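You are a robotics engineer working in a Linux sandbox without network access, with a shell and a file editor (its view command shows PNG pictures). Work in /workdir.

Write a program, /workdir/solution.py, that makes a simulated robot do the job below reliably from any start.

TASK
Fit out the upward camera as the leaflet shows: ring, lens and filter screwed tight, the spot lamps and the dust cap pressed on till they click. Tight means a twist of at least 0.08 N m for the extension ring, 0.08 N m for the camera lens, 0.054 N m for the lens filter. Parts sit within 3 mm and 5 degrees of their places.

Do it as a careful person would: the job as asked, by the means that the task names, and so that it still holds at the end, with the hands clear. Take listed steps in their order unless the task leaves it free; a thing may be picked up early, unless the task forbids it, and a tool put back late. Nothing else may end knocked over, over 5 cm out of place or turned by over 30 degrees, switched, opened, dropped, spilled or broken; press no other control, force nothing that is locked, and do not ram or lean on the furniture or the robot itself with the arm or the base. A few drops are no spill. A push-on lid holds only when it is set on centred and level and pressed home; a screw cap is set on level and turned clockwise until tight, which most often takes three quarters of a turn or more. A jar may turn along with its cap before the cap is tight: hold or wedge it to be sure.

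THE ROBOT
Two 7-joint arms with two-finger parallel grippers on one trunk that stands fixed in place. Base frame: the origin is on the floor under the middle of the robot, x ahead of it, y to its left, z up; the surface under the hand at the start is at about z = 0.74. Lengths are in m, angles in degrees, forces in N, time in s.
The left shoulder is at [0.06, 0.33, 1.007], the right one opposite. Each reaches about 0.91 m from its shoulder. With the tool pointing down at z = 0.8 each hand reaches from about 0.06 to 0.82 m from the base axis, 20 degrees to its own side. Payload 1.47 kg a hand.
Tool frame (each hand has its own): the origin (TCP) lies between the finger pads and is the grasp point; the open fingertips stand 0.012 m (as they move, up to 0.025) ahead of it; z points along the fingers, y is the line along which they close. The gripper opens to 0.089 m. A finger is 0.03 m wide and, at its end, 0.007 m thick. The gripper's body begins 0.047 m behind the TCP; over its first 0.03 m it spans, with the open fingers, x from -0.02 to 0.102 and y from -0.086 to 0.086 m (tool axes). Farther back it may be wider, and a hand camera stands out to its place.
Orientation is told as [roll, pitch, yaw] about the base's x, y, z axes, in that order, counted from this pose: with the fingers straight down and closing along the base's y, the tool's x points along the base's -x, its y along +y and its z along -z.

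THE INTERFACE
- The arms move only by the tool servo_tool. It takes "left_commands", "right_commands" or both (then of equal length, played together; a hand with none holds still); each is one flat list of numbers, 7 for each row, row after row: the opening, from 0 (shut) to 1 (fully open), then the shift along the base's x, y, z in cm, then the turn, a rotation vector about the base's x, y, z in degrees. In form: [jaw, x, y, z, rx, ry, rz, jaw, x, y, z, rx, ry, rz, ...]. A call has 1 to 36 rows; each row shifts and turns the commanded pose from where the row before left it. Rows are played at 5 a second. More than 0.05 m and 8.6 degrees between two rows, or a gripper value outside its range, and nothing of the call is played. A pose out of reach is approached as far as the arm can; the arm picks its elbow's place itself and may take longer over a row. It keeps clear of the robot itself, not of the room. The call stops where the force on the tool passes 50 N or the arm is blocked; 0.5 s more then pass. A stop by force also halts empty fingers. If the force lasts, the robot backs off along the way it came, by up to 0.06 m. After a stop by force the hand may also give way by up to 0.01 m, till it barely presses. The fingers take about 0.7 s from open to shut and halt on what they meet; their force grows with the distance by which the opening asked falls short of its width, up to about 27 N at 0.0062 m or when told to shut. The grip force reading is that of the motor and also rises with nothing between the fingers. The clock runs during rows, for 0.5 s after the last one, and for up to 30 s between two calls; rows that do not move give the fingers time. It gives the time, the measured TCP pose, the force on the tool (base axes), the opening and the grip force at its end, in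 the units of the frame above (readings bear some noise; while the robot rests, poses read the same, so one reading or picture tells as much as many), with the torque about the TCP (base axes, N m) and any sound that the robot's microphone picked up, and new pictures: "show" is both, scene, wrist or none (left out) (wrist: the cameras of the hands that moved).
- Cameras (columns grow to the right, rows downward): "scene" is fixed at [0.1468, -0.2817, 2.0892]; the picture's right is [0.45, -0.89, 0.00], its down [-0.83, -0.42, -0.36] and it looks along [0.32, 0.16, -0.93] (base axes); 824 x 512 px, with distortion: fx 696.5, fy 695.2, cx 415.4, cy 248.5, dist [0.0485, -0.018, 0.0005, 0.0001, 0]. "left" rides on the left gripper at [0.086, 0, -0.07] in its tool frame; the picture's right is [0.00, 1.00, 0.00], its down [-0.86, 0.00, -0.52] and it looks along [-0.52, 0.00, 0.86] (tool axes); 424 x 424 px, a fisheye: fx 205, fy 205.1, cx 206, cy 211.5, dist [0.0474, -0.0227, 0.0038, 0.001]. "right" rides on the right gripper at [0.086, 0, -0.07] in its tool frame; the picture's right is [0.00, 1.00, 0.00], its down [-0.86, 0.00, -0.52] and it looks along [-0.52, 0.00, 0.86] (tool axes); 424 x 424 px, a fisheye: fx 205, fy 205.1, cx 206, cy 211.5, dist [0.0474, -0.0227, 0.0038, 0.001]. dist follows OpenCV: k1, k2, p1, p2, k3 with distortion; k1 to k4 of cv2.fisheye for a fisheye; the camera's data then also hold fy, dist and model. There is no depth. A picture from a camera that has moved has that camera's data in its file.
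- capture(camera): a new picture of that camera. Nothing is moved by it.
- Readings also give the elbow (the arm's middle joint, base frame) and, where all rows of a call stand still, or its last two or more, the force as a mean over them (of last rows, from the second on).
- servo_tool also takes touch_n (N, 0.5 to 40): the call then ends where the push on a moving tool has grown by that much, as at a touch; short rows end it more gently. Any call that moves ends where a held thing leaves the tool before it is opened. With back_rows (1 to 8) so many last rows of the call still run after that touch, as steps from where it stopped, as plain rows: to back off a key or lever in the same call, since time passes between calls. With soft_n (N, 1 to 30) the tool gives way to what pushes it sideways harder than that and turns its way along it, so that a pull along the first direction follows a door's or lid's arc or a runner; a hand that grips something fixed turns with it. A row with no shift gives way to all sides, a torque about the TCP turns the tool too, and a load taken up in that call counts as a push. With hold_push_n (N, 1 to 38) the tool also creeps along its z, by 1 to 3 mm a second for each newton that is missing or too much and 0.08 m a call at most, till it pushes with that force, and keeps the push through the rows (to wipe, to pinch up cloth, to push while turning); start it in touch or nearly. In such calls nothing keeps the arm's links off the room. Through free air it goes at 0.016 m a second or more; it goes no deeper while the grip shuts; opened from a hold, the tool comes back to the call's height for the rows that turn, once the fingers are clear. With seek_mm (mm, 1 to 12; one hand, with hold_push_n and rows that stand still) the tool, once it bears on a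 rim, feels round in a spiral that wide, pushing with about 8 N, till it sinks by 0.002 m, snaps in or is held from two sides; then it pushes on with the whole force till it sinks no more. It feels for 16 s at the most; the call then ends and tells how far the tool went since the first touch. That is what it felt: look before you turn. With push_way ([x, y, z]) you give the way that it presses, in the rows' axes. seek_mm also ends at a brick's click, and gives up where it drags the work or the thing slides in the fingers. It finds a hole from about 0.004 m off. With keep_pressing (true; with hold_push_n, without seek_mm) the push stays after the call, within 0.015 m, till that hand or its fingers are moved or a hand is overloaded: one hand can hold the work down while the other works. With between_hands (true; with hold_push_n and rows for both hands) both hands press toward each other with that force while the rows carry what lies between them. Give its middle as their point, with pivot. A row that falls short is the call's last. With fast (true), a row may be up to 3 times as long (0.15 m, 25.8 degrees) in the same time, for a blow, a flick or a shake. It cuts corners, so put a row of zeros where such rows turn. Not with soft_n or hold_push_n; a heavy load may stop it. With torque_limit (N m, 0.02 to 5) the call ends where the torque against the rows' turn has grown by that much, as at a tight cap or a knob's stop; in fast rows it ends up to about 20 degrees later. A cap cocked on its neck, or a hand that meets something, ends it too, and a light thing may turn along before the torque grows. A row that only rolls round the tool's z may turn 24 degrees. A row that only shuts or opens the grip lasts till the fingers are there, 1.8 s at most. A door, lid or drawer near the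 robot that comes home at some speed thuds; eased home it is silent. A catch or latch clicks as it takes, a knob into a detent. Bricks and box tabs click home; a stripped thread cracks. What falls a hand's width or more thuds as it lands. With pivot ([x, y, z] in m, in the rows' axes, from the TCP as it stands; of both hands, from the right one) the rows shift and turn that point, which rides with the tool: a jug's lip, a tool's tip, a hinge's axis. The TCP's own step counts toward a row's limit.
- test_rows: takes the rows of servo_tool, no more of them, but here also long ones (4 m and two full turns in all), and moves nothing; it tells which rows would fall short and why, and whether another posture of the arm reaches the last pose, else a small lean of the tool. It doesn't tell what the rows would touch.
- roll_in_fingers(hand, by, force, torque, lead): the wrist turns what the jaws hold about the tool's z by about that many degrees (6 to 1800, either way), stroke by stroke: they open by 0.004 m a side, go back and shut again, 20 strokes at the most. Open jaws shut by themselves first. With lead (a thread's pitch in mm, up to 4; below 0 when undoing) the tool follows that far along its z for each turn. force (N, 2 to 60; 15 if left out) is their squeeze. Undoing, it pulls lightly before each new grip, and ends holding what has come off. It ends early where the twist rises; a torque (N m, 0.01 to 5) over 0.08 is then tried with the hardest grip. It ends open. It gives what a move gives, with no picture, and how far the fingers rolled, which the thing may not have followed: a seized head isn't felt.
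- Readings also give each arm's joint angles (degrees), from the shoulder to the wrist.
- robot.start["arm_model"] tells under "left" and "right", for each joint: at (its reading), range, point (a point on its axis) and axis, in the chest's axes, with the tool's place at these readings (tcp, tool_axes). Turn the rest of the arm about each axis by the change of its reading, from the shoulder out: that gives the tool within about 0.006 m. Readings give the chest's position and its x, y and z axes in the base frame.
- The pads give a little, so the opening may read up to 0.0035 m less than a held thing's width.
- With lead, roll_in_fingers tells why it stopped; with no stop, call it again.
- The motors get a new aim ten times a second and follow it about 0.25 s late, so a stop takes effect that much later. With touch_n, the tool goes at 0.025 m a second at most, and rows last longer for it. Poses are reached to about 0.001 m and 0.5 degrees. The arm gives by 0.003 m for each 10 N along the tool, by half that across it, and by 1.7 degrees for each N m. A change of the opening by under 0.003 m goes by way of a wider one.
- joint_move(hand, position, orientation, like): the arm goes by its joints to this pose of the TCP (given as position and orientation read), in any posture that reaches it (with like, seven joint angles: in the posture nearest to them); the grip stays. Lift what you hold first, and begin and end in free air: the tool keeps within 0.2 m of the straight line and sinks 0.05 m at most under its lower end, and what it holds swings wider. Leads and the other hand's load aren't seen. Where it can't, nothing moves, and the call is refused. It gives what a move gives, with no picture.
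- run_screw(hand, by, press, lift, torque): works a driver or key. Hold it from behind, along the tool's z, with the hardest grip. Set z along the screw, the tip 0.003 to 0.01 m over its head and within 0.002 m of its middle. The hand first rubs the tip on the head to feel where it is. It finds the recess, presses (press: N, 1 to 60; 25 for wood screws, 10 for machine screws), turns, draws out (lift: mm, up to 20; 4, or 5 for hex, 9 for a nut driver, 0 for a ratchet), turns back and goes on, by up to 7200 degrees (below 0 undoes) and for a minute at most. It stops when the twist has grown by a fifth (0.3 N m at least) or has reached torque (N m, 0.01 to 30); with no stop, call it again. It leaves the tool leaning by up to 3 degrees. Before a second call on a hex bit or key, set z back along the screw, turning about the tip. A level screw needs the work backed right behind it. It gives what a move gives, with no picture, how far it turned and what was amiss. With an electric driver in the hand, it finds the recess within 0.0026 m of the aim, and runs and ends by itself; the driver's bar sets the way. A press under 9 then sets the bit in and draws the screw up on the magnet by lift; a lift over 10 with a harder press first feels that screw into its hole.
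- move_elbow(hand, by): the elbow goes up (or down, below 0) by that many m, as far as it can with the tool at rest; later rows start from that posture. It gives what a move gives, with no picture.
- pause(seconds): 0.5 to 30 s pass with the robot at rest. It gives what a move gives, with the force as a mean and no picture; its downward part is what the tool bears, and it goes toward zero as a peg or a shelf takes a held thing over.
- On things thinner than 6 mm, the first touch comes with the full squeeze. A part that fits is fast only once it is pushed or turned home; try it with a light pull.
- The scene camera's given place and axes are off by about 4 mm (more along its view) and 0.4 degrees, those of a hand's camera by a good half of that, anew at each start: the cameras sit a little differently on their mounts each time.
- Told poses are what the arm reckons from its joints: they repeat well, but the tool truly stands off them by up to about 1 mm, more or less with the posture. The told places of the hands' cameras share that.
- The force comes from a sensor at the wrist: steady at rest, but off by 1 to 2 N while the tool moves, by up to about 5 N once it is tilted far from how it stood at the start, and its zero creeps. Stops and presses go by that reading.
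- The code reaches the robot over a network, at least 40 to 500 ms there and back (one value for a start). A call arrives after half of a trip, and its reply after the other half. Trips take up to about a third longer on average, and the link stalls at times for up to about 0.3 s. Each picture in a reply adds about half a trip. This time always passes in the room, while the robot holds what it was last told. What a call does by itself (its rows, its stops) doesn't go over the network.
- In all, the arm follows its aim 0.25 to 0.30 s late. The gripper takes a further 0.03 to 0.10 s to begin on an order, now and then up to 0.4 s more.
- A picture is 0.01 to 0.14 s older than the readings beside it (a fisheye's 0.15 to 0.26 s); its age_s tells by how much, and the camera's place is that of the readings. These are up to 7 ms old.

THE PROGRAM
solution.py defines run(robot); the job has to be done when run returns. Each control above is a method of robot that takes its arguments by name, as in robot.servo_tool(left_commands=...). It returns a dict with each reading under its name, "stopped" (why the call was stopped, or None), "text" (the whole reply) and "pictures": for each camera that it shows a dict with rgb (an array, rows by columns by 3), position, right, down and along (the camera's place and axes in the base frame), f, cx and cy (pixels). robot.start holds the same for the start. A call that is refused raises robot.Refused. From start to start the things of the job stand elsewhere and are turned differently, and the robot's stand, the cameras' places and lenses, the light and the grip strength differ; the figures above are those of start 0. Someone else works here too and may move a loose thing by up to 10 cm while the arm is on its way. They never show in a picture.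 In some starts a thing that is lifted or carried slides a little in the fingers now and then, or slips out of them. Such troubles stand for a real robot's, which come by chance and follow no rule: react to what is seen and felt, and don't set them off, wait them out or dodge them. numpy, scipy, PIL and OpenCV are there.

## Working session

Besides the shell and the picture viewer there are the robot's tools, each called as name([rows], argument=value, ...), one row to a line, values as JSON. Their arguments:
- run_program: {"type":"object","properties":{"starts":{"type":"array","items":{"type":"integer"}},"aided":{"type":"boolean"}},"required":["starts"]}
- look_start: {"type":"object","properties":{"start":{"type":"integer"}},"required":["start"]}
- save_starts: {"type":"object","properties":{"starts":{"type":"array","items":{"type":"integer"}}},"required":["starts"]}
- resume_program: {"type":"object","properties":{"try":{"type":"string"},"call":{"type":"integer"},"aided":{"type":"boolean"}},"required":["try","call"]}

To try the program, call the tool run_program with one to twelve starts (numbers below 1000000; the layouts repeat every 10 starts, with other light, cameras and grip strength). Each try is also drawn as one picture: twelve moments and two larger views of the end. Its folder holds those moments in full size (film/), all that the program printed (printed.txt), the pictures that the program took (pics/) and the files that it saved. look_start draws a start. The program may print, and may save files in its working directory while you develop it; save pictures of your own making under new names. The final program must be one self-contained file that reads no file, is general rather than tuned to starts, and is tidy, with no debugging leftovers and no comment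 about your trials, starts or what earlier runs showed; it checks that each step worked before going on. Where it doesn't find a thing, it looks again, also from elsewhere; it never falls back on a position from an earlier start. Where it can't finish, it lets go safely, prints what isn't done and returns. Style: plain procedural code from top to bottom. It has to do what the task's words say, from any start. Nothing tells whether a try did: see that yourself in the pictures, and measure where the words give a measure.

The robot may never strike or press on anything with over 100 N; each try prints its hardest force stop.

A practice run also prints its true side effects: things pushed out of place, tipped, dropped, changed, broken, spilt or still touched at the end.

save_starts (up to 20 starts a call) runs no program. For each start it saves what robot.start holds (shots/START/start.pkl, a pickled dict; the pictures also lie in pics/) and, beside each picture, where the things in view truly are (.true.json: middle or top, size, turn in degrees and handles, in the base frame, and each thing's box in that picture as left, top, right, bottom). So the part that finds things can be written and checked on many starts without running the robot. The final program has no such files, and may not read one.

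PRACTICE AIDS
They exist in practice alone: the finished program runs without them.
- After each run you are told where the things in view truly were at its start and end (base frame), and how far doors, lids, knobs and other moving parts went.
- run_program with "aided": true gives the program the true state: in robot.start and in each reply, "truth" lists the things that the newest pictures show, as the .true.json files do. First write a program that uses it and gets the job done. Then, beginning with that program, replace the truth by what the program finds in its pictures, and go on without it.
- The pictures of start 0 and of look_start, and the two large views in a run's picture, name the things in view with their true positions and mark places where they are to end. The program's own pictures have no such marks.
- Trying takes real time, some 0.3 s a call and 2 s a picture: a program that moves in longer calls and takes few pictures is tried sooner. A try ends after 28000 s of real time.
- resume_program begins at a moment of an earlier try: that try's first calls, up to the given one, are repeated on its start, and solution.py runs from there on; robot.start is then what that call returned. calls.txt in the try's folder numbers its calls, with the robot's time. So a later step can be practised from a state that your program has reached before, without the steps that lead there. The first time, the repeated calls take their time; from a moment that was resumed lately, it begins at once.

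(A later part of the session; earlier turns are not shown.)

```bash
cd /workdir; wc -l src/*.py dev/*.py; cat src/00_shapes.py src/10_pictures.py
```

```text
   182 src/00_shapes.py
   117 src/10_pictures.py
   156 src/20_finding.py
   171 src/30_arm.py
    85 src/40_survey.py
   125 src/50_planning.py
   202 src/60_steps.py
     1 dev/armmodel.py
    29 dev/col.py
    24 dev/dim.py
    27 dev/e1.py
    30 dev/e2.py
    23 dev/e3.py
    24 dev/e4.py
    18 dev/e5.py
    51 dev/e6.py
    47 dev/e7.py
    21 dev/e8.py
     9 dev/ed.py
    35 dev/fing.py
    38 dev/geo.py
    33 dev/geo2.py
    13 dev/grip.py
    36 dev/kin0.py
    32 dev/lib0.py
    29 dev/lib1.py
    33 dev/log.py
    12 dev/mk.py
    15 dev/mo.py
    35 dev/off.py
     3 dev/r1.py
     9 dev/r2.py
     6 dev/r3.py
    12 dev/r4.py
    13 dev/r5.py
     8 dev/sh.py
    18 dev/t.py
    12 dev/t1.py
    11 dev/t2.py
    14 dev/t3.py
    11 dev/t4.py
     6 dev/t5.py
    12 dev/t6.py
    13 dev/t7.py
    84 dev/vis0.py
  1885 total
"""Fits out the upward camera: ring, lens, filter, lamp frame, spot lamps and dust cap.

Lengths are in metres and angles in degrees. A pose is a 4 x 4 matrix. A thing is a dict with its
kind and its pose; its origin lies in the middle of its foot.
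"""
import cv2
import numpy as np
from numpy.linalg import inv, norm
from scipy.spatial.transform import Rotation

# ---------------------------------------------------------------- shapes

TABLE = 0.74
UP = np.array([0.0, 0.0, 1.0])
SIDE = {"left": 1, "right": -1}


def box(half_x, half_y, low, high, x=0.0, y=0.0):
    return False, np.array([x, y, (low + high) / 2]), np.array([half_x, half_y, (high - low) / 2])


def cylinder(radius, low, high, x=0.0, y=0.0):
    return (True,) + box(radius, radius, low, high, x, y)[1:]


PIN = 0.0087
POSTS = [(0.052, 0.052), (-0.052, 0.052), (-0.052, -0.052), (0.052, -0.052)]
SOCKETS = [(0.052, 0.0), (0.0, 0.052), (-0.052, 0.0), (0.0, -0.052)]
SOLIDS = {
    "base": [box(0.07, 0.07, 0, 0.008), box(0.0217, 0.0217, 0.008, 0.0535),
             cylinder(0.0172, 0.0535, 0.062)]
            + [cylinder(0.007, 0.008, 0.062, *at) for at in POSTS]
            + [cylinder(0.003, 0.062, 0.07, *at) for at in POSTS],
    "ring": [cylinder(0.0157, 0.004, 0.0178), cylinder(0.0125, 0, 0.004)],
    "lens": [cylinder(0.0179, 0.0055, 0.048), cylinder(0.0125, 0, 0.0055)],
    "filter": [cylinder(0.0176, 0.0035, 0.0145), cylinder(0.015, 0, 0.0035)],
    "frame": [box(0.012 + abs(y), 0.012 + abs(x), 0, 0.012, x, y) for x, y in SOCKETS],
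    "lamp": [cylinder(0.0105, PIN, 0.0468), cylinder(0.004, 0, PIN)],
    "cap": [cylinder(0.02185, 0, 0.013)],
    "holder": [box(0.098, 0.022, 0, 0.0155)],
    "book": [box(0.105, 0.074, 0, 0.016)],
    "tote": [box(0.1, 0.07, 0, 0.055)],
    "leaflet": [box(0.1485, 0.21, -0.003, 0, 0.1485)],
    "stand": [box(0.092, 0.213, 0, 0.03, 0.11)],
    "unseen": [box(0.45, 1.0, 0, 0.27, 0.75)],
}
OUTLINES = dict(
    SOLIDS,
    ring=SOLIDS["ring"] + [cylinder(0.0128, 0.0176, 0.0176)],
    filter=SOLIDS["filter"] + [cylinder(0.0151, 0.0145, 0.0145)],
    lamp=SOLIDS["lamp"] + [cylinder(0.0091, 0.0468, 0.0468)],
    frame=[box(0.064, 0.064, 0, 0.012), box(0.04, 0.04, 0.012, 0.012)]
    + [cylinder(0.0032, 0.012, 0.012, *at) for at in POSTS]
    + [cylinder(0.007, 0.012, 0.012, *at) for at in SOCKETS])

# What is known of the robot and the table; run() fills these in.
readings = {}
mounts = {}
targets = {}
jaws = {}
things = []


def shift(x=0.0, y=0.0, z=0.0):
    pose = np.eye(4)
    pose[:3, 3] = x, y, z
    return pose


def turn(axes, angles):
    pose = np.eye(4)
    pose[:3, :3] = Rotation.from_euler(axes, angles, degrees=True).as_matrix()
    return pose


def nudge(step):
    """The pose of a shift (first three numbers) and a rotation vector in radians (last three)."""
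    pose = shift(*step[:3])
    pose[:3, :3] = Rotation.from_rotvec(step[3:]).as_matrix()
    return pose


def apply(pose, points):
    return points @ np.swapaxes(pose[..., :3, :3], -1, -2) + pose[..., None, :3, 3]


def fingertip(width):
    """How far the fingertips stand ahead of the TCP at this opening."""
    return np.interp(width / 0.089, np.linspace(0, 1, 6), [0.0242, 0.025, 0.0245, 0.0224, 0.018, 0.012])


def finger_solids(width):
    """Pad, finger, knuckle and link of both sides, in the tool's frame."""
    tip = fingertip(width)
    parts = [(0.015, 0.007, 0.038, 0), (0.009, 0.013, 0.045, 0.012), (0.013, 0.019, 0.07, 0.039),
             (0.008, 0.035, 0.075, 0.047), (0.008, 0.051, 0.08, 0.057)]
    return [box(half, thick / 2, tip - back, tip - front, 0, side * (width + thick) / 2)
            for half, thick, back, front in parts for side in (1, -1)]


def skin(solids, spacing):
    """Points spread over the surface of solids."""
    points = []
    for is_round, middle, half in solids:
        steps = [np.linspace(-1, 1, int(2 * size / spacing) + 2) for size in half]
        cube = np.stack(np.meshgrid(*steps), -1).reshape(-1, 3)
        cube = cube[np.abs(cube).max(1) == 1]
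        if is_round:
            cube[:, :2] /= np.maximum(norm(cube[:, :2], axis=1, keepdims=True), 1)
        points.append(middle + cube * half)
    return np.vstack(points)


def middle_of(thing):
    return apply(thing["pose"], SOLIDS[thing["kind"]][0][1][None] * UP)[0]


def known(kind, fixed=None):
    return [thing for thing in things if thing["kind"] == kind and fixed in (None, thing["fixed"])]


def distance(thing, points):
    """Distance of points from a thing, below zero inside it."""
    local = apply(inv(thing["pose"]), points)
    nearest = np.inf
    for is_round, middle, half in SOLIDS[thing["kind"]]:
        x, y, z = np.moveaxis(np.abs(local - middle), -1, 0)
        gaps = [np.hypot(x, y) - half[0]] if is_round else [x - half[0], y - half[1]]
        gaps = np.array(gaps + [z - half[2]])
        nearest = np.minimum(nearest, norm(np.maximum(gaps, 0), axis=0) + np.minimum(gaps.max(0), 0))
    return nearest


def hidden(solids, pose, eye, points, margin):
    """Which points some solids, grown by a margin, hide from an eye."""
    to_local = inv(pose)
    local = apply(to_local, points)
    ray = apply(to_local, eye[None]) - local + 1e-12
    result = np.zeros(points.shape[:-1], bool)
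    for is_round, middle, half in solids:
        start, size = local - middle, half + margin
        one, other = (-size - start) / ray, (size - start) / ray
        enter, leave = np.minimum(one, other).max(-1), np.maximum(one, other).min(-1)
        if is_round:
            a = (ray[..., :2] ** 2).sum(-1)
            b = (start * ray)[..., :2].sum(-1)
            c = (start[..., :2] ** 2).sum(-1) - size[0] ** 2
            root = np.sqrt(np.maximum(b * b - a * c, 0))
            enter, leave = np.maximum(enter, (-b - root) / a), np.minimum(leave, (root - b) / a)
        result |= (leave > np.maximum(enter, 0)) & (enter < 1)
    return result


def outline(kind, eye):
    """Points and tangents along the edges that face an eye, all in the thing's own frame."""
    points, tangents = [], []
    for is_round, middle, half in OUTLINES[kind]:
        sight = eye - middle
        if is_round:
            angle = np.linspace(0, 2 * np.pi, 8 + int(half[0] / 0.0004), endpoint=False)
            outward = np.stack([np.cos(angle), np.sin(angle), 0 * angle], 1)
            rim = outward * half
            spread = np.arccos(min(1, half[0] / norm(sight[:2])))
            angle = np.arctan2(sight[1], sight[0]) + np.array([spread, -spread] * int(spread > 0.7))
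            uprights = np.stack([np.cos(angle), np.sin(angle), 0 * angle], 1) * half
        else:
            faces = np.array([[1, 0, 0], [0, 1, 0], [-1, 0, 0], [0, -1, 0.0]])
            outward = np.repeat(faces, 14, 0)
            rim = (outward + np.cross(UP, outward) * np.tile(np.linspace(-0.88, 0.88, 14), 4)[:, None]) * half
            facing = (faces * (sight - faces * half)).sum(1) > 0
            uprights = ((faces + np.roll(faces, 1, 0)) * half)[facing != np.roll(facing, 1)]
        facing = (outward * (sight - rim)).sum(1) > 0
        for end in (1, -1) if half[2] else (1,):
            seen = facing | (end * sight[2] > half[2])
            points.append(middle + rim[seen] + end * half * UP)
            tangents.append(np.cross(UP, outward[seen]))
        for level in np.linspace(-1, 1, int(half[2] / 0.0015) + 1)[1:-1]:
            points.append(middle + uprights + level * half * UP)
            tangents.append(np.tile(UP, (len(uprights), 1)))
    return np.vstack(points), np.vstack(tangents)


# ---------------------------------------------------------------- pictures

def tool_pose(hand):
    orientation = turn("xyz", readings[hand + "_orientation"]) @ turn("y", 180)
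    return shift(*readings[hand + "_position"]) @ orientation


def pixels(view, points):
    """Where points in the camera's frame appear in a fisheye picture."""
    radius = np.hypot(points[..., 0], points[..., 1]) + 1e-12
    angle = np.arctan2(radius, points[..., 2])
    scale = angle * np.polyval([*view["dist"][::-1], 1], angle ** 2) / radius
    return points[..., :2] * scale[..., None] * [view["f"], view["fy"]] + [view["cx"], view["cy"]]


def sample(image, at, method=cv2.INTER_LINEAR):
    return cv2.remap(image, at.astype(np.float32), None, method)


def camera_pose(view):
    return view["tool"] @ mounts[view["hand"]]


def in_picture(view, at):
    """Which pixels lie inside the fisheye's circle and above the gripper's body."""
    offset = (at - [view["cx"], view["cy"]]) / view["f"]
    return (norm(offset, axis=-1) < 0.97) & (offset[..., 1] < 0.55)


def make_view(hand, picture):
    """A hand camera's picture, with the tool's pose and the fingers' shape at that time."""
    smooth = cv2.GaussianBlur(picture["rgb"].astype(np.float32), (0, 0), 0.6)
    fingers = finger_solids(readings[hand + "_grip_width"])
    return dict(picture, hand=hand, tool=tool_pose(hand), fingers=fingers, smooth=smooth)


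def edge_profiles(view, thing, others, reach):
    """Measures how strong an edge the picture has across each visible point of a thing's outline.

    Gives the points in the thing's frame, their normals in the picture, and for each the strengths
    from -reach to reach pixels, in steps of a quarter pixel.
    """
    camera = camera_pose(view)
    to_camera = inv(camera) @ thing["pose"]
    points, tangents = outline(thing["kind"], inv(to_camera)[:3, 3])
    at = pixels(view, apply(to_camera, points))
    along = pixels(view, apply(to_camera, points + 1e-4 * tangents)) - at
    along /= norm(along, axis=1, keepdims=True) + 1e-12
    normal = along[:, ::-1] * [-1, 1]
    covers = [(SOLIDS[thing["kind"]], thing["pose"], -0.0003), (view["fingers"], view["tool"], -0.0002)]
    seen = in_picture(view, at)
    for solids, pose, margin in covers + [(SOLIDS[other["kind"]], other["pose"], 0.0005) for other in others]:
        seen &= ~hidden(solids, pose, camera[:3, 3], apply(thing["pose"], points), margin)
    line = at[:, None] + np.arange(-reach, reach + 0.1, 0.25)[:, None] * normal[:, None]
    across, lengthwise = (norm(sample(view["smooth"], line + step[:, None] / 2, cv2.INTER_CUBIC)
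                               - sample(view["smooth"], line - step[:, None] / 2, cv2.INTER_CUBIC), axis=2)
                          for step in (normal, along))
    return points[seen], normal[seen], (across * (lengthwise < 0.6 * across))[seen]


def nearest_edges(strength, reach):
    """The offset in pixels and the contrast of the likeliest edge in each profile."""
    steps = np.arange(-reach, reach + 0.1, 0.25)[1:-1]
    here = strength[:, 1:-1]
    peaks = here * (here > strength[:, :-2]) * (here >= strength[:, 2:])
    best = np.argmax(np.sqrt(peaks) * np.exp(-(steps / reach) ** 2), 1)
    return steps[best], peaks[np.arange(len(best)), best]


def fit(thing, views, slack, frame=None, reach=8, free_mount=False):
    """Moves a thing onto its edges in the views and gives the share of its edges that agree.

    slack tells how far it is likely to be off along and about the axes of frame (by default the
    room's axes, at the thing). With free_mount the camera's place on the hand is fitted as well.
    """
    first, hand = thing["pose"], views[0]["hand"]
    first_mount = mounts[hand]
    frame = shift(*middle_of(thing)) if frame is None else frame
    others = [other for other in things if other is not thing and distance(other, first[None, :3, 3])[0] < 0.12]
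    scale = np.r_[slack[:3], np.radians(slack[3:]), ([0.002] * 3 + [0.004] * 3) * free_mount]
    unit = np.eye(len(scale))

    def put(state):
        thing["pose"] = frame @ nudge((state * scale)[:6]) @ inv(frame) @ first
        if free_mount:
            mounts[hand] = first_mount @ nudge((state * scale)[6:])

    def measure(state, width):
        put(state)
        profiles = [edge_profiles(view, thing, others, width) for view in views]
        places = []
        for trial in [*(state + 0.001 * unit), state]:
            put(trial)
            places.append(np.hstack([(pixels(view, apply(inv(camera_pose(view)) @ thing["pose"], points)) * normal).sum(1)
                                     for view, (points, normal, _) in zip(views, profiles)]))
        return np.vstack([profile[2] for profile in profiles]), (places[:-1] - places[-1]).T / 0.001

    # Many trial poses first, so that neighbouring edges are not taken for each other.
    state, random = np.zeros(len(scale)), np.random.default_rng(0)
    for spread in (1.5, 0.5):
        strength, slopes = measure(state, reach)
        trials = random.normal(size=(3000, len(scale))) * np.linspace(0, spread, 3000)[:, None]
        columns = np.clip(np.round(4 * (trials @ slopes.T + reach)), 0, 8 * reach).astype(int)
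        gain = np.sqrt(np.minimum(strength / 30, 1))[np.arange(len(strength)), columns].sum(1)
        state = state + trials[np.argmax(gain - 0.5 * ((state + trials) ** 2).sum(1))]
    for width in (5, 4, 3) * free_mount + (2, 2, 2):
        strength, slopes = measure(state, width)
        offset, contrast = nearest_edges(strength, width)
        step = 0 * state
        for _ in range(5):
            weight = np.minimum(contrast / 15, 1) ** 2 / (1 + ((slopes @ step - offset) * 3 / width) ** 2)
            step = np.linalg.solve(slopes.T * weight @ slopes + unit, slopes.T * weight @ offset - state)
        state = state + step
    put(state)
    return np.sum((np.abs(slopes @ step - offset) < 0.9) & (contrast > 4)) / max(len(contrast), 30)
```

```bash
cd /workdir; cat src/20_finding.py src/30_arm.py
```

```text
# ---------------------------------------------------------------- finding things

CELL = 0.0025
GRID = np.stack(np.meshgrid(np.arange(0.15, 1.2, CELL), np.arange(-1.0, 1.0, CELL), [TABLE], indexing="ij"), -1)[:, :, 0]
ON_TABLE = [0.0015, 0.0015, 0.0003, 0.1, 0.1, 3]
LYING = turn("y", 90)
LEANING = shift(z=0.005) @ turn("y", -60)

LOW, HIGH = 0.012, 0.047
bare_room = np.zeros(GRID.shape[:2])


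def patch(half_x, half_y, x=0.0):
    return [box(half_x, half_y, 0, 0, x)]


def spot(radius):
    return [cylinder(radius, 0, 0)]


# How things may rest and look from above: kind, pose on the table, turns to try, and coloured patches.
LOOKS = [
    ("leaflet", LEANING, range(0, 360, 3), [("pale", LOW, patch(0.03, 0.21, 0.03)), ("table", LOW, patch(0.008, 0.21, -0.008))]),
    ("base", shift(), range(0, 90, 5), [("navy", HIGH, patch(0.0217, 0.0217)), ("metal", LOW, patch(0.07, 0.07))]),
    ("tote", shift(), range(0, 180, 5), [("black", HIGH, patch(0.1, 0.07))]),
    ("book", shift(), range(0, 180, 5), [("print", LOW, patch(0.105, 0.074))]),
    ("holder", shift(), range(0, 180, 4), [("grey", LOW, patch(0.098, 0.022))]),
    ("frame", shift(), range(0, 90, 5), [("blue", LOW, SOLIDS["frame"])]),
    ("cap", shift(), [0], [("yellow", LOW, spot(0.022))]),
    ("filter", shift(), [0], [("red", LOW, spot(0.018))]),
    ("ring", shift(), [0], [("brass", LOW, spot(0.016))]),
    ("lens", shift(), [0], [("black", HIGH, spot(0.018))]),
    ("lens", shift(-0.026, 0, 0.018) @ LYING, range(0, 360, 10), [("black", LOW, patch(0.021, 0.018))]),
    ("lamp", shift(), [0], [("white", HIGH, spot(0.009))]),
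    ("lamp", shift(-0.028, 0, 0.011) @ LYING, range(0, 360, 10), [("metal", LOW, patch(0.019, 0.01)), ("brass", LOW, patch(0.004, 0.004, -0.024))]),
]


def sees(view, points):
    """Where points appear in a view, and which of them the gripper leaves free."""
    covered = np.zeros(view["rgb"].shape[:2], np.uint8)
    for solid in view["fingers"]:
        corners = pixels(view, apply(inv(mounts[view["hand"]]), skin([solid], 0.01)))
        cv2.fillConvexPoly(covered, cv2.convexHull(np.round(corners).astype(np.int32)), 1)
    at = pixels(view, apply(inv(camera_pose(view)), points))
    return at, in_picture(view, at) & (sample(cv2.dilate(covered, np.ones((9, 9))), at) == 0)


def colours(view):
    """Sorts a picture's pixels by their colour next to that of the table."""
    image = np.log(view["smooth"] + 7)
    at, seen = sees(view, GRID[60:280:4, ::4])
    table = sample(image, at)[seen]
    table = table[(table[:, 1] > 4.3) & (table[:, 0] - table[:, 2] > 0.1)]
    for width in (0.1, 0.05):
        tint = table[:, 2] - table[:, 0]
        table = table[np.abs(tint - np.median(tint)) < width]
    red, light, blue = np.moveaxis(image - np.median(table, 0), -1, 0)
    green, blue = light - red, blue - red
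    backdrop = cv2.morphologyEx(cv2.medianBlur(light, 5), cv2.MORPH_OPEN, np.ones((19, 19)))
    neutral = (blue > 0.07) & (blue < 0.4)
    return {"table": (np.abs(blue) < 0.08) & (np.abs(green) < 0.05) & (light > -0.7),
            "print": (neutral & (light > -0.25)) | (green < -0.6),
            "pale": neutral & (light > -0.25), "metal": neutral & (light > -0.55),
            "white": (blue > 0.04) & (blue < 0.4) & (light - backdrop > 0.2) & (light > -0.2),
            "grey": neutral & (light < -0.45) & (light > -1.05),
            "black": (light < -0.9) & (green > -0.2) & (blue > -0.2),
            "blue": (blue > 0.7) & (light > -0.85), "navy": (blue > 0.55) & (light < -0.5),
            "yellow": (blue < -0.6) & (light > -0.2) & (green > -0.4), "red": green < -0.6,
            "brass": (blue < -0.22) & (green > -0.45)}


def plan_view(views, height):
    """For each colour, the share of the views that show it at each cell of a level over the table."""
    points = GRID + height * UP
    votes, voters = 0, 0
    for view in views:
        eye = camera_pose(view)[:3, 3]
        at, seen = sees(view, points)
        for leaflet in known("leaflet"):
            seen[seen] = ~hidden(SOLIDS["leaflet"], leaflet["pose"], eye, points[seen], 0.004)
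        seen = (seen * ((eye[2] - TABLE - height) / norm(points - eye, axis=-1)) ** 2).astype(np.float32)
        votes = votes + np.array([sample(mask.astype(np.float32), at) * seen for mask in view["colours"].values()])
        voters = voters + seen
    return dict(zip(views[0]["colours"], votes / np.maximum(voters, 0.8)))


def stencil(solids, yaw):
    """A filter that gives a map's mean inside some solids less its mean just around them."""
    cells = int(max(norm(middle[:2]) + norm(half[:2]) for _, middle, half in solids) / CELL) + 6
    steps = np.arange(-cells, cells + 1) * CELL
    points = np.stack(np.meshgrid(steps, steps, indexing="ij"), -1) @ turn("z", yaw)[:2, :2]
    gap = np.min([norm(points - middle[:2], axis=-1) - half[0] if is_round else (np.abs(points - middle[:2]) - half[:2]).max(-1)
                  for is_round, middle, half in solids], 0)
    inside, around = gap < 0, (gap > 0.004) & (gap < 0.012)
    return (inside / inside.sum() - around / around.sum()).astype(np.float32)


def support(x, y):
    """The height of the table at a place, or of a flat thing that lies there."""
    column = np.array([[x, y, TABLE + z] for z in np.arange(0, 0.0175, 0.0005)])
    inside = np.any([distance(thing, column) <= 0 for thing in things] + [column[:, 2] == TABLE], 0)
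    return column[inside, 2].max()


def candidates(kind, views, levels, on_table):
    """Things of one kind that the views may show, each with a score from its colour and edges."""
    result = []
    for _, rest, yaws, patches in (look for look in LOOKS if look[0] == kind):
        best, best_yaw = np.zeros(on_table.shape), np.zeros(on_table.shape)
        for yaw in yaws:
            score = on_table * np.mean([cv2.filter2D(levels[height][colour], -1, stencil(solids, yaw))
                                        for colour, height, solids in patches], 0)
            best_yaw[score > best] = yaw
            best = np.maximum(best, score)
        for _ in range(10 if kind == "lamp" else 4):
            cell = np.unravel_index(best.argmax(), best.shape)
            if best[cell] < 0.15:
                break
            x, y, _ = GRID[cell]
            under = support(x, y)
            thing = {"kind": kind, "pose": shift(x, y, under) @ turn("z", best_yaw[cell]) @ rest, "fixed": False}
            thing["colour"] = best[cell]
            thing["score"] = best[cell] + fit(thing, views, [0.003, 0.003, 0.003, 0.1, 0.1, 3], reach=6)
            floors = rest[2, 3] + np.array([TABLE, under, max(TABLE, under - PIN * (kind == "lamp"))])
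            thing["pose"][2, 3] = floors[np.abs(floors - thing["pose"][2, 3]).argmin()]
            result.append(thing)
            best[norm(GRID - GRID[cell], axis=-1) < 0.02] = 0
    return sorted(result, key=lambda thing: -thing["score"])


def find_things(views):
    """Replaces all that is known of loose things by what the views show."""
    earlier = things[:]
    things[:] = [thing for thing in things if thing["fixed"]]
    for view in views:
        view["colours"] = colours(view)
    levels = {height: plan_view(views, height) for height in (LOW, HIGH)}
    bare = (levels[LOW]["table"] > 0.3).astype(np.uint8)
    bare_room[:] = CELL * cv2.distanceTransform(cv2.medianBlur(bare, 5), cv2.DIST_L2, 5)
    contours, _ = cv2.findContours(cv2.erode(bare, np.ones((7, 7), np.uint8)), cv2.RETR_EXTERNAL, cv2.CHAIN_APPROX_SIMPLE)
    on_table = cv2.fillConvexPoly(0 * bare, cv2.convexHull(max(contours, key=cv2.contourArea)), 1)
    for kind in dict.fromkeys(look[0] for look in LOOKS):
        wanted = len(SOCKETS) if kind == "lamp" else 1
        for thing in candidates(kind, views, levels, on_table) if len(known(kind)) < wanted else []:
            body = apply(thing["pose"], skin(SOLIDS[kind][:1], 0.005))
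            clear = all(distance(other, body).min() > -0.003 for other in things)
            if len(known(kind)) < wanted and thing["score"] > 0.9 and clear:
                things.append(thing)
        if kind in ("leaflet", "tote", "book", "holder") and not known(kind):
            things.extend(thing for thing in earlier if thing["kind"] == kind)
        if kind == "leaflet":
            things.extend([dict(thing, kind="stand", pose=thing["pose"] @ inv(LEANING)) for thing in known(kind)])
            levels = {height: plan_view(views, height) for height in (LOW, HIGH)}


# ---------------------------------------------------------------- moving an arm

ARM_RADIUS = 0.065
HAND_SKIN = skin([box(0.03, 0.058, -0.09, -0.043), box(0.042, 0.058, -0.16, -0.09),
                  box(0.026, 0.022, -0.102, -0.06, 0.088), box(0.03, 0.015, -0.13, -0.09, 0.06),
                  box(0.017, 0.02, -0.124, -0.078, -0.045)], 0.009)


def aim(heading, lean):
    """The tool pointing down, its camera toward the heading and its fingers leaning that way."""
    return turn("xyz", [180, -lean, heading])


def forward(hand, angles):
    """Tool poses, joint points and joint axes for rows of joint angles."""
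    model = readings["arm_model"][hand]
    link = np.tile(shift(*readings["chest position"]), (len(angles), 1, 1))
    points, axes = [], []
    for angle, point, axis in zip((angles - model["at"]).T, np.array(model["point"]), model["axis"]):
        points.append(apply(link, point[None])[:, 0])
        axes.append(link[:, :3, :3] @ axis)
        joint = np.tile(np.eye(4), (len(angles), 1, 1))
        joint[:, :3, :3] = Rotation.from_rotvec(np.outer(angle, axis / norm(axis)), degrees=True).as_matrix()
        joint[:, :3, 3] = point - joint[:, :3, :3] @ point
        link = link @ joint
    tool = shift(*model["tcp"])
    tool[:3, :3] = np.transpose(model["tool_axes"])
    return link @ tool, np.stack(points, 1), np.stack(axes, 1)


def bearing(hand, places):
    """The direction of places as seen from a shoulder."""
    offset = np.asarray(places)[..., :2] - readings["arm_model"][hand]["point"][0][:2]
    return np.degrees(np.arctan2(offset[..., 1], offset[..., 0]))


def postures(hand, poses):
    """Joint angles with the elbow up for tool poses, and how awkward they are (inf: out of reach)."""
    model = readings["arm_model"][hand]
    low, high = np.transpose(model["range"])
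    angles = np.tile([0.0, 30, 0, 90, 0, 60, 0], (len(poses), 1))
    angles[:, 0] = bearing(hand, poses[:, :3, 3]) * model["axis"][0][2]
    for count in range(40):
        tool, points, axes = forward(hand, angles)
        spin = Rotation.from_matrix(poses[:, :3, :3] @ np.swapaxes(tool[:, :3, :3], 1, 2)).as_rotvec()
        miss = np.hstack([poses[:, :3, 3] - tool[:, :3, 3], 0.3 * spin])
        slopes = np.concatenate([np.cross(axes, tool[:, None, :3, 3] - points), 0.3 * axes], 2)
        eager = slopes * np.array([1, 1, 0.02, 1, 0.5, 1, 1] if count > 7 else [0] * 6 + [1])[:, None]
        step = np.degrees(eager @ np.linalg.solve(np.swapaxes(slopes, 1, 2) @ eager + 1e-4 * np.eye(6), miss[..., None]))[..., 0]
        angles += step * 25 / np.maximum(np.abs(step).max(1, keepdims=True), 25)
        angles[:, 3] = np.maximum(angles[:, 3], 40)
    angles[:, 6] = (angles[:, 6] + 180) % 360 - 180
    reached = (norm(miss, axis=1) < 3e-4) & ((angles > low + 6) & (angles < high - 6)).all(1) & (np.abs(angles[:, 4]) < 115)
    awkward = (np.maximum(60 - angles[:, 3], 0) / 20) ** 2 + ((angles[:, [2, 4, 6]] / [40, 100, 170]) ** 2).sum(1)
    return angles, np.where(reached, awkward, np.inf)


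def room_at(points, most):
    """How far points are from the nearest thing, counted up to most."""
    room = np.full(points.shape[:-1], most)
    for thing in things:
        corners = apply(thing["pose"], skin(SOLIDS[thing["kind"]], 0.02))
        near = ((points > corners.min(0) - most) & (points < corners.max(0) + most)).all(-1)
        room[near] = np.minimum(room[near], distance(thing, points[near]))
    return room


def clearance(hand, angles, points):
    """For each posture, the room that is left round the arm and round points on the tool."""
    tool, joints, axes = forward(hand, angles)
    ends = [(joints[:, 0], joints[:, 3]), (joints[:, 3], joints[:, 4]), (joints[:, 4], joints[:, 6])]
    ends += [(joints[:, i] - 0.05 * axes[:, i], joints[:, i] + 0.05 * axes[:, i]) for i in (3, 5)]
    arm = np.concatenate([np.linspace(one, other, 8, axis=1) for one, other in ends], 1)
    points = apply(tool, points)
    room = np.minimum(room_at(points, 0.03).min(1), room_at(arm, 0.1).min(1) - ARM_RADIUS)
    lowest = np.minimum(points[..., 2].min(1), arm[..., 2].min(1) - ARM_RADIUS)
    return np.where(lowest > TABLE + 0.0005, room, -1)


def hand_skin(width):
    return np.vstack([HAND_SKIN, skin(finger_solids(width), 0.005)])


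def rate(hand, poses, width):
    """How awkward and cramped tool poses are (inf: they cannot be taken)."""
    angles, cost = postures(hand, poses.reshape(-1, 4, 4))
    reached = np.isfinite(cost)
    if reached.any():
        room = clearance(hand, angles[reached], hand_skin(width))
        cost[reached] += np.where(room > 0.002, 0.02 / np.maximum(room, 0.002), np.inf)
    return cost.reshape(poses.shape[:-2])


def note(reply):
    readings.update(reply)
    return reply


def servo(robot, hand, goal=None, width=None, pace=0.02, rest=0, **options):
    """Moves the tool straight to a pose; with width, the fingers go to that opening.

    Rows count from the pose last commanded, not from the measured one, so that pose is kept track of.
    """
    if width is not None:
        jaws[hand] = min(width / 0.089, 1)
    here = targets[hand]
    goal = here if goal is None else goal
    point = here[:3, 3] + options.get("pivot", 0)
    step = apply(goal @ inv(here), point[None])[0] - point
    spin = Rotation.from_matrix(goal[:3, :3] @ here[:3, :3].T).as_rotvec(degrees=True)
    count = min(int(max(norm(step) / pace, norm(spin) / 8.5)) + 1, 36 - rest)
    rows = [jaws[hand], *(100 * step / count), *(spin / count)] * count + [jaws[hand], 0, 0, 0, 0, 0, 0] * rest
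    reply = note(robot.servo_tool(**{hand + "_commands": [float(value) for value in rows]}, **options))
    if "on the row's line" in (reply["stopped"] or ""):
        share = (tool_pose(hand) - here)[:3, 3] @ step / max(step @ step, 1e-9)
        goal = shift(*point) @ nudge(share * np.r_[step, np.radians(spin)]) @ shift(*-point) @ here
    elif reply["stopped"] or "out of reach" in reply["text"]:
        goal = tool_pose(hand)
    targets[hand] = goal
    return reply


def glide(robot, hand, goal, **options):
    """A straight move through free air, which must not be stopped."""
    reply = servo(robot, hand, goal, **options)
    if reply["stopped"]:
        raise RuntimeError(f"the {hand} hand was stopped: {reply['stopped']}")


def travel(robot, hand, goal, load=None):
    """Goes to a pose by the joints, raising the arm on the way as far as is needed to stay clear."""
    first = np.array(readings[hand + "_joint angles"])
    last = postures(hand, goal[None])[0][0]
    points = hand_skin(readings[hand + "_grip_width"])
    if load:
        points = np.vstack([points, apply(load["hold"], skin(SOLIDS[load["kind"]], 0.005))])
    raise_arm = np.array([0, -1, 0, 0, 0, -0.5, 0])
    lifts = sorted(((a, b) for a in (0, 8, 16, 28, 45) for b in (0, 8, 16, 28, 45)), key=sum)
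    ways = []
    for before, after in lifts:
        stops = [first + before * raise_arm] * (before > 0) + [last + after * raise_arm] * (after > 0) + [last]
        path = np.vstack([np.linspace(one, other, int(np.abs(other - one).max() / 2) + 4)
                          for one, other in zip([first] + stops, stops)])
        tools = forward(hand, path)[0]
        room = np.minimum(clearance(hand, path, points), apply(tools, points)[..., 2].min(1) - TABLE)
        wanted = [0.7 * room[end] + 0.1 * norm(tools[:, :3, 3] - tools[end, :3, 3], axis=1) for end in (0, -1)]
        ways.append(((room / np.clip(np.minimum(*wanted), 0.001, 0.025))[1:].min(), stops))
        if ways[-1][0] >= 1:
            break
    ease, stops = max(ways, key=lambda way: way[0])
    if ease < 0.2:
        raise RuntimeError(f"there is no clear way for the {hand} arm")
    for angles, pose in zip(stops, [*forward(hand, np.array(stops))[0][:-1], goal]):
        orientation = Rotation.from_matrix((pose @ turn("y", 180))[:3, :3]).as_euler("xyz", degrees=True)
        reply = note(robot.joint_move(hand=hand, position=pose[:3, 3].tolist(), orientation=orientation.tolist(), like=angles.tolist()))
        targets[hand] = tool_pose(hand) if reply["stopped"] else pose
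        if reply["stopped"]:
            raise RuntimeError(f"the {hand} arm was stopped: {reply['stopped']}")


def park(robot, hand):
    """Takes a hand to its own side, high up and out of the other arm's way."""
    pose = shift(0.2, 0.6 * SIDE[hand], TABLE + 0.36) @ aim(60 * SIDE[hand], 0)
    if norm(tool_pose(hand)[:3, 3] - pose[:3, 3]) > 0.02:
        travel(robot, hand, pose)


def make_way(robot, hand):
    park(robot, "left" if hand == "right" else "right")
```

```bash
cd /workdir; cat src/40_survey.py src/50_planning.py
```

```text
# ---------------------------------------------------------------- looking over the table

def look(robot, hand):
    note(robot.pause(seconds=0.5))
    return make_view(hand, robot.capture(camera=hand)["pictures"][hand])


def look_from(robot, hand, poses):
    """Takes a view from each of the tool poses."""
    make_way(robot, hand)
    servo(robot, hand, width=0.089)
    views = []
    for pose in poses:
        travel(robot, hand, pose)
        views.append(look(robot, hand))
    return views


def sweep(robot, height, xs, ys):
    """Views straight down from a grid of places, each by the hand on that side."""
    views = []
    for hand in SIDE:
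        places = [(x, y) for row, y in enumerate(sorted(ys, key=abs)) for x in xs[::(-1) ** row] if (y >= 0) == (hand == "left")]
        poses = [shift(x, y, TABLE + height) @ aim(bearing(hand, (x, y)), 31) @ shift(*-mounts[hand][:3, 3]) for x, y in places]
        poses = [pose for pose in poses if rate(hand, pose[None], 0.089)[0] < 2.5]
        if poses:
            views += look_from(robot, hand, poses)
    return views


def calibrate(robot, hand, slack):
    """Finds where the camera sits on a hand, from views of the base that differ as much as can be."""
    base = known("base")[0]
    place = base["pose"][:3, 3] + 0.04 * UP
    poses = np.array([shift(*place) @ aim(bearing(hand, place) + heading, lean) @ shift(*-apply(mounts[hand], np.array([[0, -0.02, span]]))[0])
                      for span in (0.18, 0.24, 0.32) for lean in (0, 20, 40, 60) for heading in range(-100, 101, 25)])
    cost = rate(hand, poses, 0.089) + 40 * norm(poses[:, :3, 3] - place, axis=1)
    chosen, novelty = [], np.full(len(poses), 1.5)
    while len(chosen) < 6 and np.isfinite(cost).any():
        best = np.argmin(cost - 6 * novelty)
        chosen.append(best)
        cost[best] = np.inf
        novelty = np.minimum(novelty, norm(poses[:, :3, :3] - poses[best, :3, :3], axis=(1, 2)))
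    views = look_from(robot, hand, poses[sorted(chosen, key=lambda index: index % 9)])
    if views and fit(base, views, slack, reach=8, free_mount=True) < 0.5:
        raise RuntimeError("the base is not where it seemed to be")
    return views


def find_base(robot):
    """Looks from above all that may stand on the table, then closely at the base with each hand."""
    for xs, ys in (((0.48, 0.68), (0.42, 0.14, -0.14, -0.42)), ((0.42, 0.58, 0.74), (0.56, 0.28, 0, -0.28, -0.56))):
        things[:] = [{"kind": "unseen", "pose": shift(z=TABLE), "fixed": False}]
        find_things(sweep(robot, 0.44, xs, ys))
        if known("base") and known("leaflet"):
            break
    if not known("base"):
        raise RuntimeError("the camera's base was not found")
    base = known("base")[0]
    near, far = sorted(SIDE, key=lambda hand: -SIDE[hand] * base["pose"][1, 3])
    calibrate(robot, near, [0.005, 0.005, 0.001, 0.1, 0.1, 3])
    calibrate(robot, far, [0.001, 0.001, 0.001, 0.1, 0.1, 0.2])
    base["fixed"] = True


def survey(robot, round_number=0):
    """Finds the loose things afresh; each round looks from other places."""
    y = known("base")[0]["pose"][1, 3]
    xs, ys = [((0.45, 0.6, 0.75), (-0.33, -0.11, 0.11, 0.33)),
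              ((0.4, 0.53, 0.66, 0.8), (-0.6, -0.4, -0.2, 0, 0.2, 0.4, 0.6))][round_number % 2]
    find_things(sweep(robot, 0.31, xs, y + np.array(ys)))


def wake(robot):
    """Takes in the start's readings and lifts both hands above whatever stands on the table."""
    note(robot.start)
    for hand in SIDE:
        picture = robot.start["pictures"][hand]
        camera = shift(*picture["position"])
        camera[:3, :3] = Rotation.from_matrix(np.transpose([picture[axis] for axis in ("right", "down", "along")])).as_matrix()
        mounts[hand] = inv(tool_pose(hand)) @ camera
        targets[hand] = tool_pose(hand)
        servo(robot, hand, shift(z=TABLE + 0.38 - tool_pose(hand)[2, 3]) @ tool_pose(hand), 0.089)


# ---------------------------------------------------------------- choosing how to hold a part

# For each part, in the leaflet's order: width in the grip, least height of the fingertips over its
# foot, height of its foot over the base's when home, and how much higher it first enters its seat.
PARTS = {
    "ring": {"width": 0.032, "low": 0.007, "home": 0.058, "entry": 0.004},
    "lens": {"width": 0.036, "low": 0.022, "home": 0.072, "entry": 0.004},
    "filter": {"width": 0.0355, "low": 0.0055, "home": 0.117, "entry": 0.003},
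    "frame": {"width": 0.024, "low": 0.002, "home": 0.062, "entry": 0.009},
    "lamp": {"width": 0.022, "low": 0.024, "home": 0.0655, "entry": 0.009},
    "cap": {"width": 0.0437, "low": 0.0025, "home": 0.126, "entry": 0.006},
}
SCREWED = ("ring", "lens", "filter")
GAP = 0.011
STROKE = 90
PITCH = 0.0008
HOVER = 0.05


def is_lying(thing):
    return abs(thing["pose"][2, 2]) < 0.5


def grip(part, lean):
    """The tool's pose in a part's frame when it holds the part at a lean."""
    sizes = PARTS[part["kind"]]
    sine, cosine = np.sin(np.radians(lean)), np.cos(np.radians(lean))
    ahead, aside, low = np.clip(0.03 * sine, -0.009, 0.009) * cosine, 0, sizes["low"]
    if part["kind"] == "frame":
        ahead, aside = -0.012, 0.052
    if is_lying(part):
        ahead, low = np.sign(lean) * (sizes["width"] / 2 - 0.002 - 0.015 * abs(cosine)), min(low, 0.014)
    return [shift(ahead, y, low + 0.015 * abs(sine)) @ aim(0, lean) @ shift(z=-fingertip(sizes["width"])) for y in {aside, -aside}]


def best_turn(hand, kind, poses, hold, heights, stroke=0):
    """Of all turns of some poses that leave a part looking the same, the one that suits a hand best.

    The hand must be free at each of the heights over it, and through a clockwise stroke from it.
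    """
    step = 90 if kind == "frame" else 15
    turned = np.array([[pose @ turn("z", angle) for angle in range(0, 360, step)] for pose in poses])
    tools = np.array([shift(z=height) for height in heights])[:, None, None] @ turned @ hold
    cost = rate(hand, tools, PARTS[kind]["width"] + GAP).max(0)
    cost[np.abs(tools[0, ..., 2, 1]) > 0.1] = np.inf
    cost = np.max([np.roll(cost, count, 1) for count in range(stroke // step + 1)], 0)
    return cost.min(), turned.reshape(-1, 4, 4)[cost.argmin()]


def plan(part, seats, stroke=0):
    """The best hand, grip and turns for taking a part to one of some seats; None if there is no way."""
    kind, best = part["kind"], None
    leans = (45, 55, 65, -45, -55, 80, 90, 100, -80, -90, -100) if is_lying(part) else (0, 10, 20, 30, 40)
    heights = np.linspace(0, 0.09, 7) if kind == "frame" else (0, 0.02, HOVER)
    for lean in leans:
        for hold in grip(part, lean):
            for hand in SIDE:
                cost, source = best_turn(hand, kind, [part["pose"]], hold, (0, 0.02, HOVER))
                cost += abs(lean) / 10
                if cost < (best["cost"] if best else np.inf):
                    more, seat = best_turn(hand, kind, seats, hold, heights, stroke)
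                    if cost + more < (best["cost"] if best else np.inf):
                        best = {"cost": cost + more, "part": part, "hand": hand, "grip": hold, "source": source, "lean": lean,
                                "seat": seat, "hover": heights[-1]}
    return best


def free_seats(kind):
    """The poses in which a part of this kind is still missing on the camera."""
    places = SOCKETS if kind == "lamp" else [(0, 0)]
    seats = [known("base")[0]["pose"] @ shift(x, y, PARTS[kind]["home"]) for x, y in places]
    return [seat for seat in seats if all(norm((seat - part["pose"])[:3, 3]) > 0.02 for part in known(kind, fixed=True))]


def plan_mounting(part):
    kind = part["kind"]
    if is_lying(part) and kind != "lamp":
        return None
    job = plan(part, free_seats(kind), STROKE * (kind in SCREWED))
    return job and dict(job, mounting=True)


def plan_setting_aside(part):
    """A way to put a part down on bare table, so that it is easier to take from there."""
    places = GRID[::20, ::20].reshape(-1, 3)
    room = np.minimum(bare_room[::20, ::20].ravel(), room_at(places + LOW * UP, 0.09))
    handy = [0.52, 0.7 * known("base")[0]["pose"][1, 3], TABLE]
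    for index in np.argsort(norm(places - handy, axis=1) - 8 * room)[:6]:
        place = shift(*places[index])
        choices = [[place]]
        if is_lying(part):
            rest = [look[1] for look in LOOKS if look[0] == part["kind"]][-1]
            choices = choices * (part["kind"] != "lamp") + [[place @ turn("z", 180) @ rest]]
        for seats in choices:
            job = plan(part, seats)
            if job:
                return dict(job, mounting=False)
    return None


def shut_in_by_frame():
    """Loose parts that could hardly be taken once the frame is on."""
    base = known("base")[0]
    near = [part for kind in ("lamp", "cap") for part in known(kind, fixed=False) if distance(base, middle_of(part)[None])[0] < 0.06]
    things.append({"kind": "frame", "pose": free_seats("frame")[0], "fixed": False})
    shut_in = [part for part in near if not plan_mounting(part)]
    things.pop()
    return shut_in


def next_job(kind):
    """What to do next for a part of this kind: mount it, or first move it or what is in its way."""
    loose = known(kind, fixed=False)
    to_move = shut_in_by_frame() if kind == "frame" else []
    if not to_move:
        jobs = [job for job in map(plan_mounting, loose) if job]
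        if jobs:
            return min(jobs, key=lambda job: job["cost"])
        to_move = loose + [other for part in loose for other in things if other["kind"] in PARTS and not other["fixed"]
                           and 0 < distance(other, middle_of(part)[None])[0] < 0.06]
    for job in filter(None, map(plan_setting_aside, to_move)):
        return job
    raise RuntimeError(f"no {kind} can be taken" if loose else f"no loose {kind} is in sight")
```

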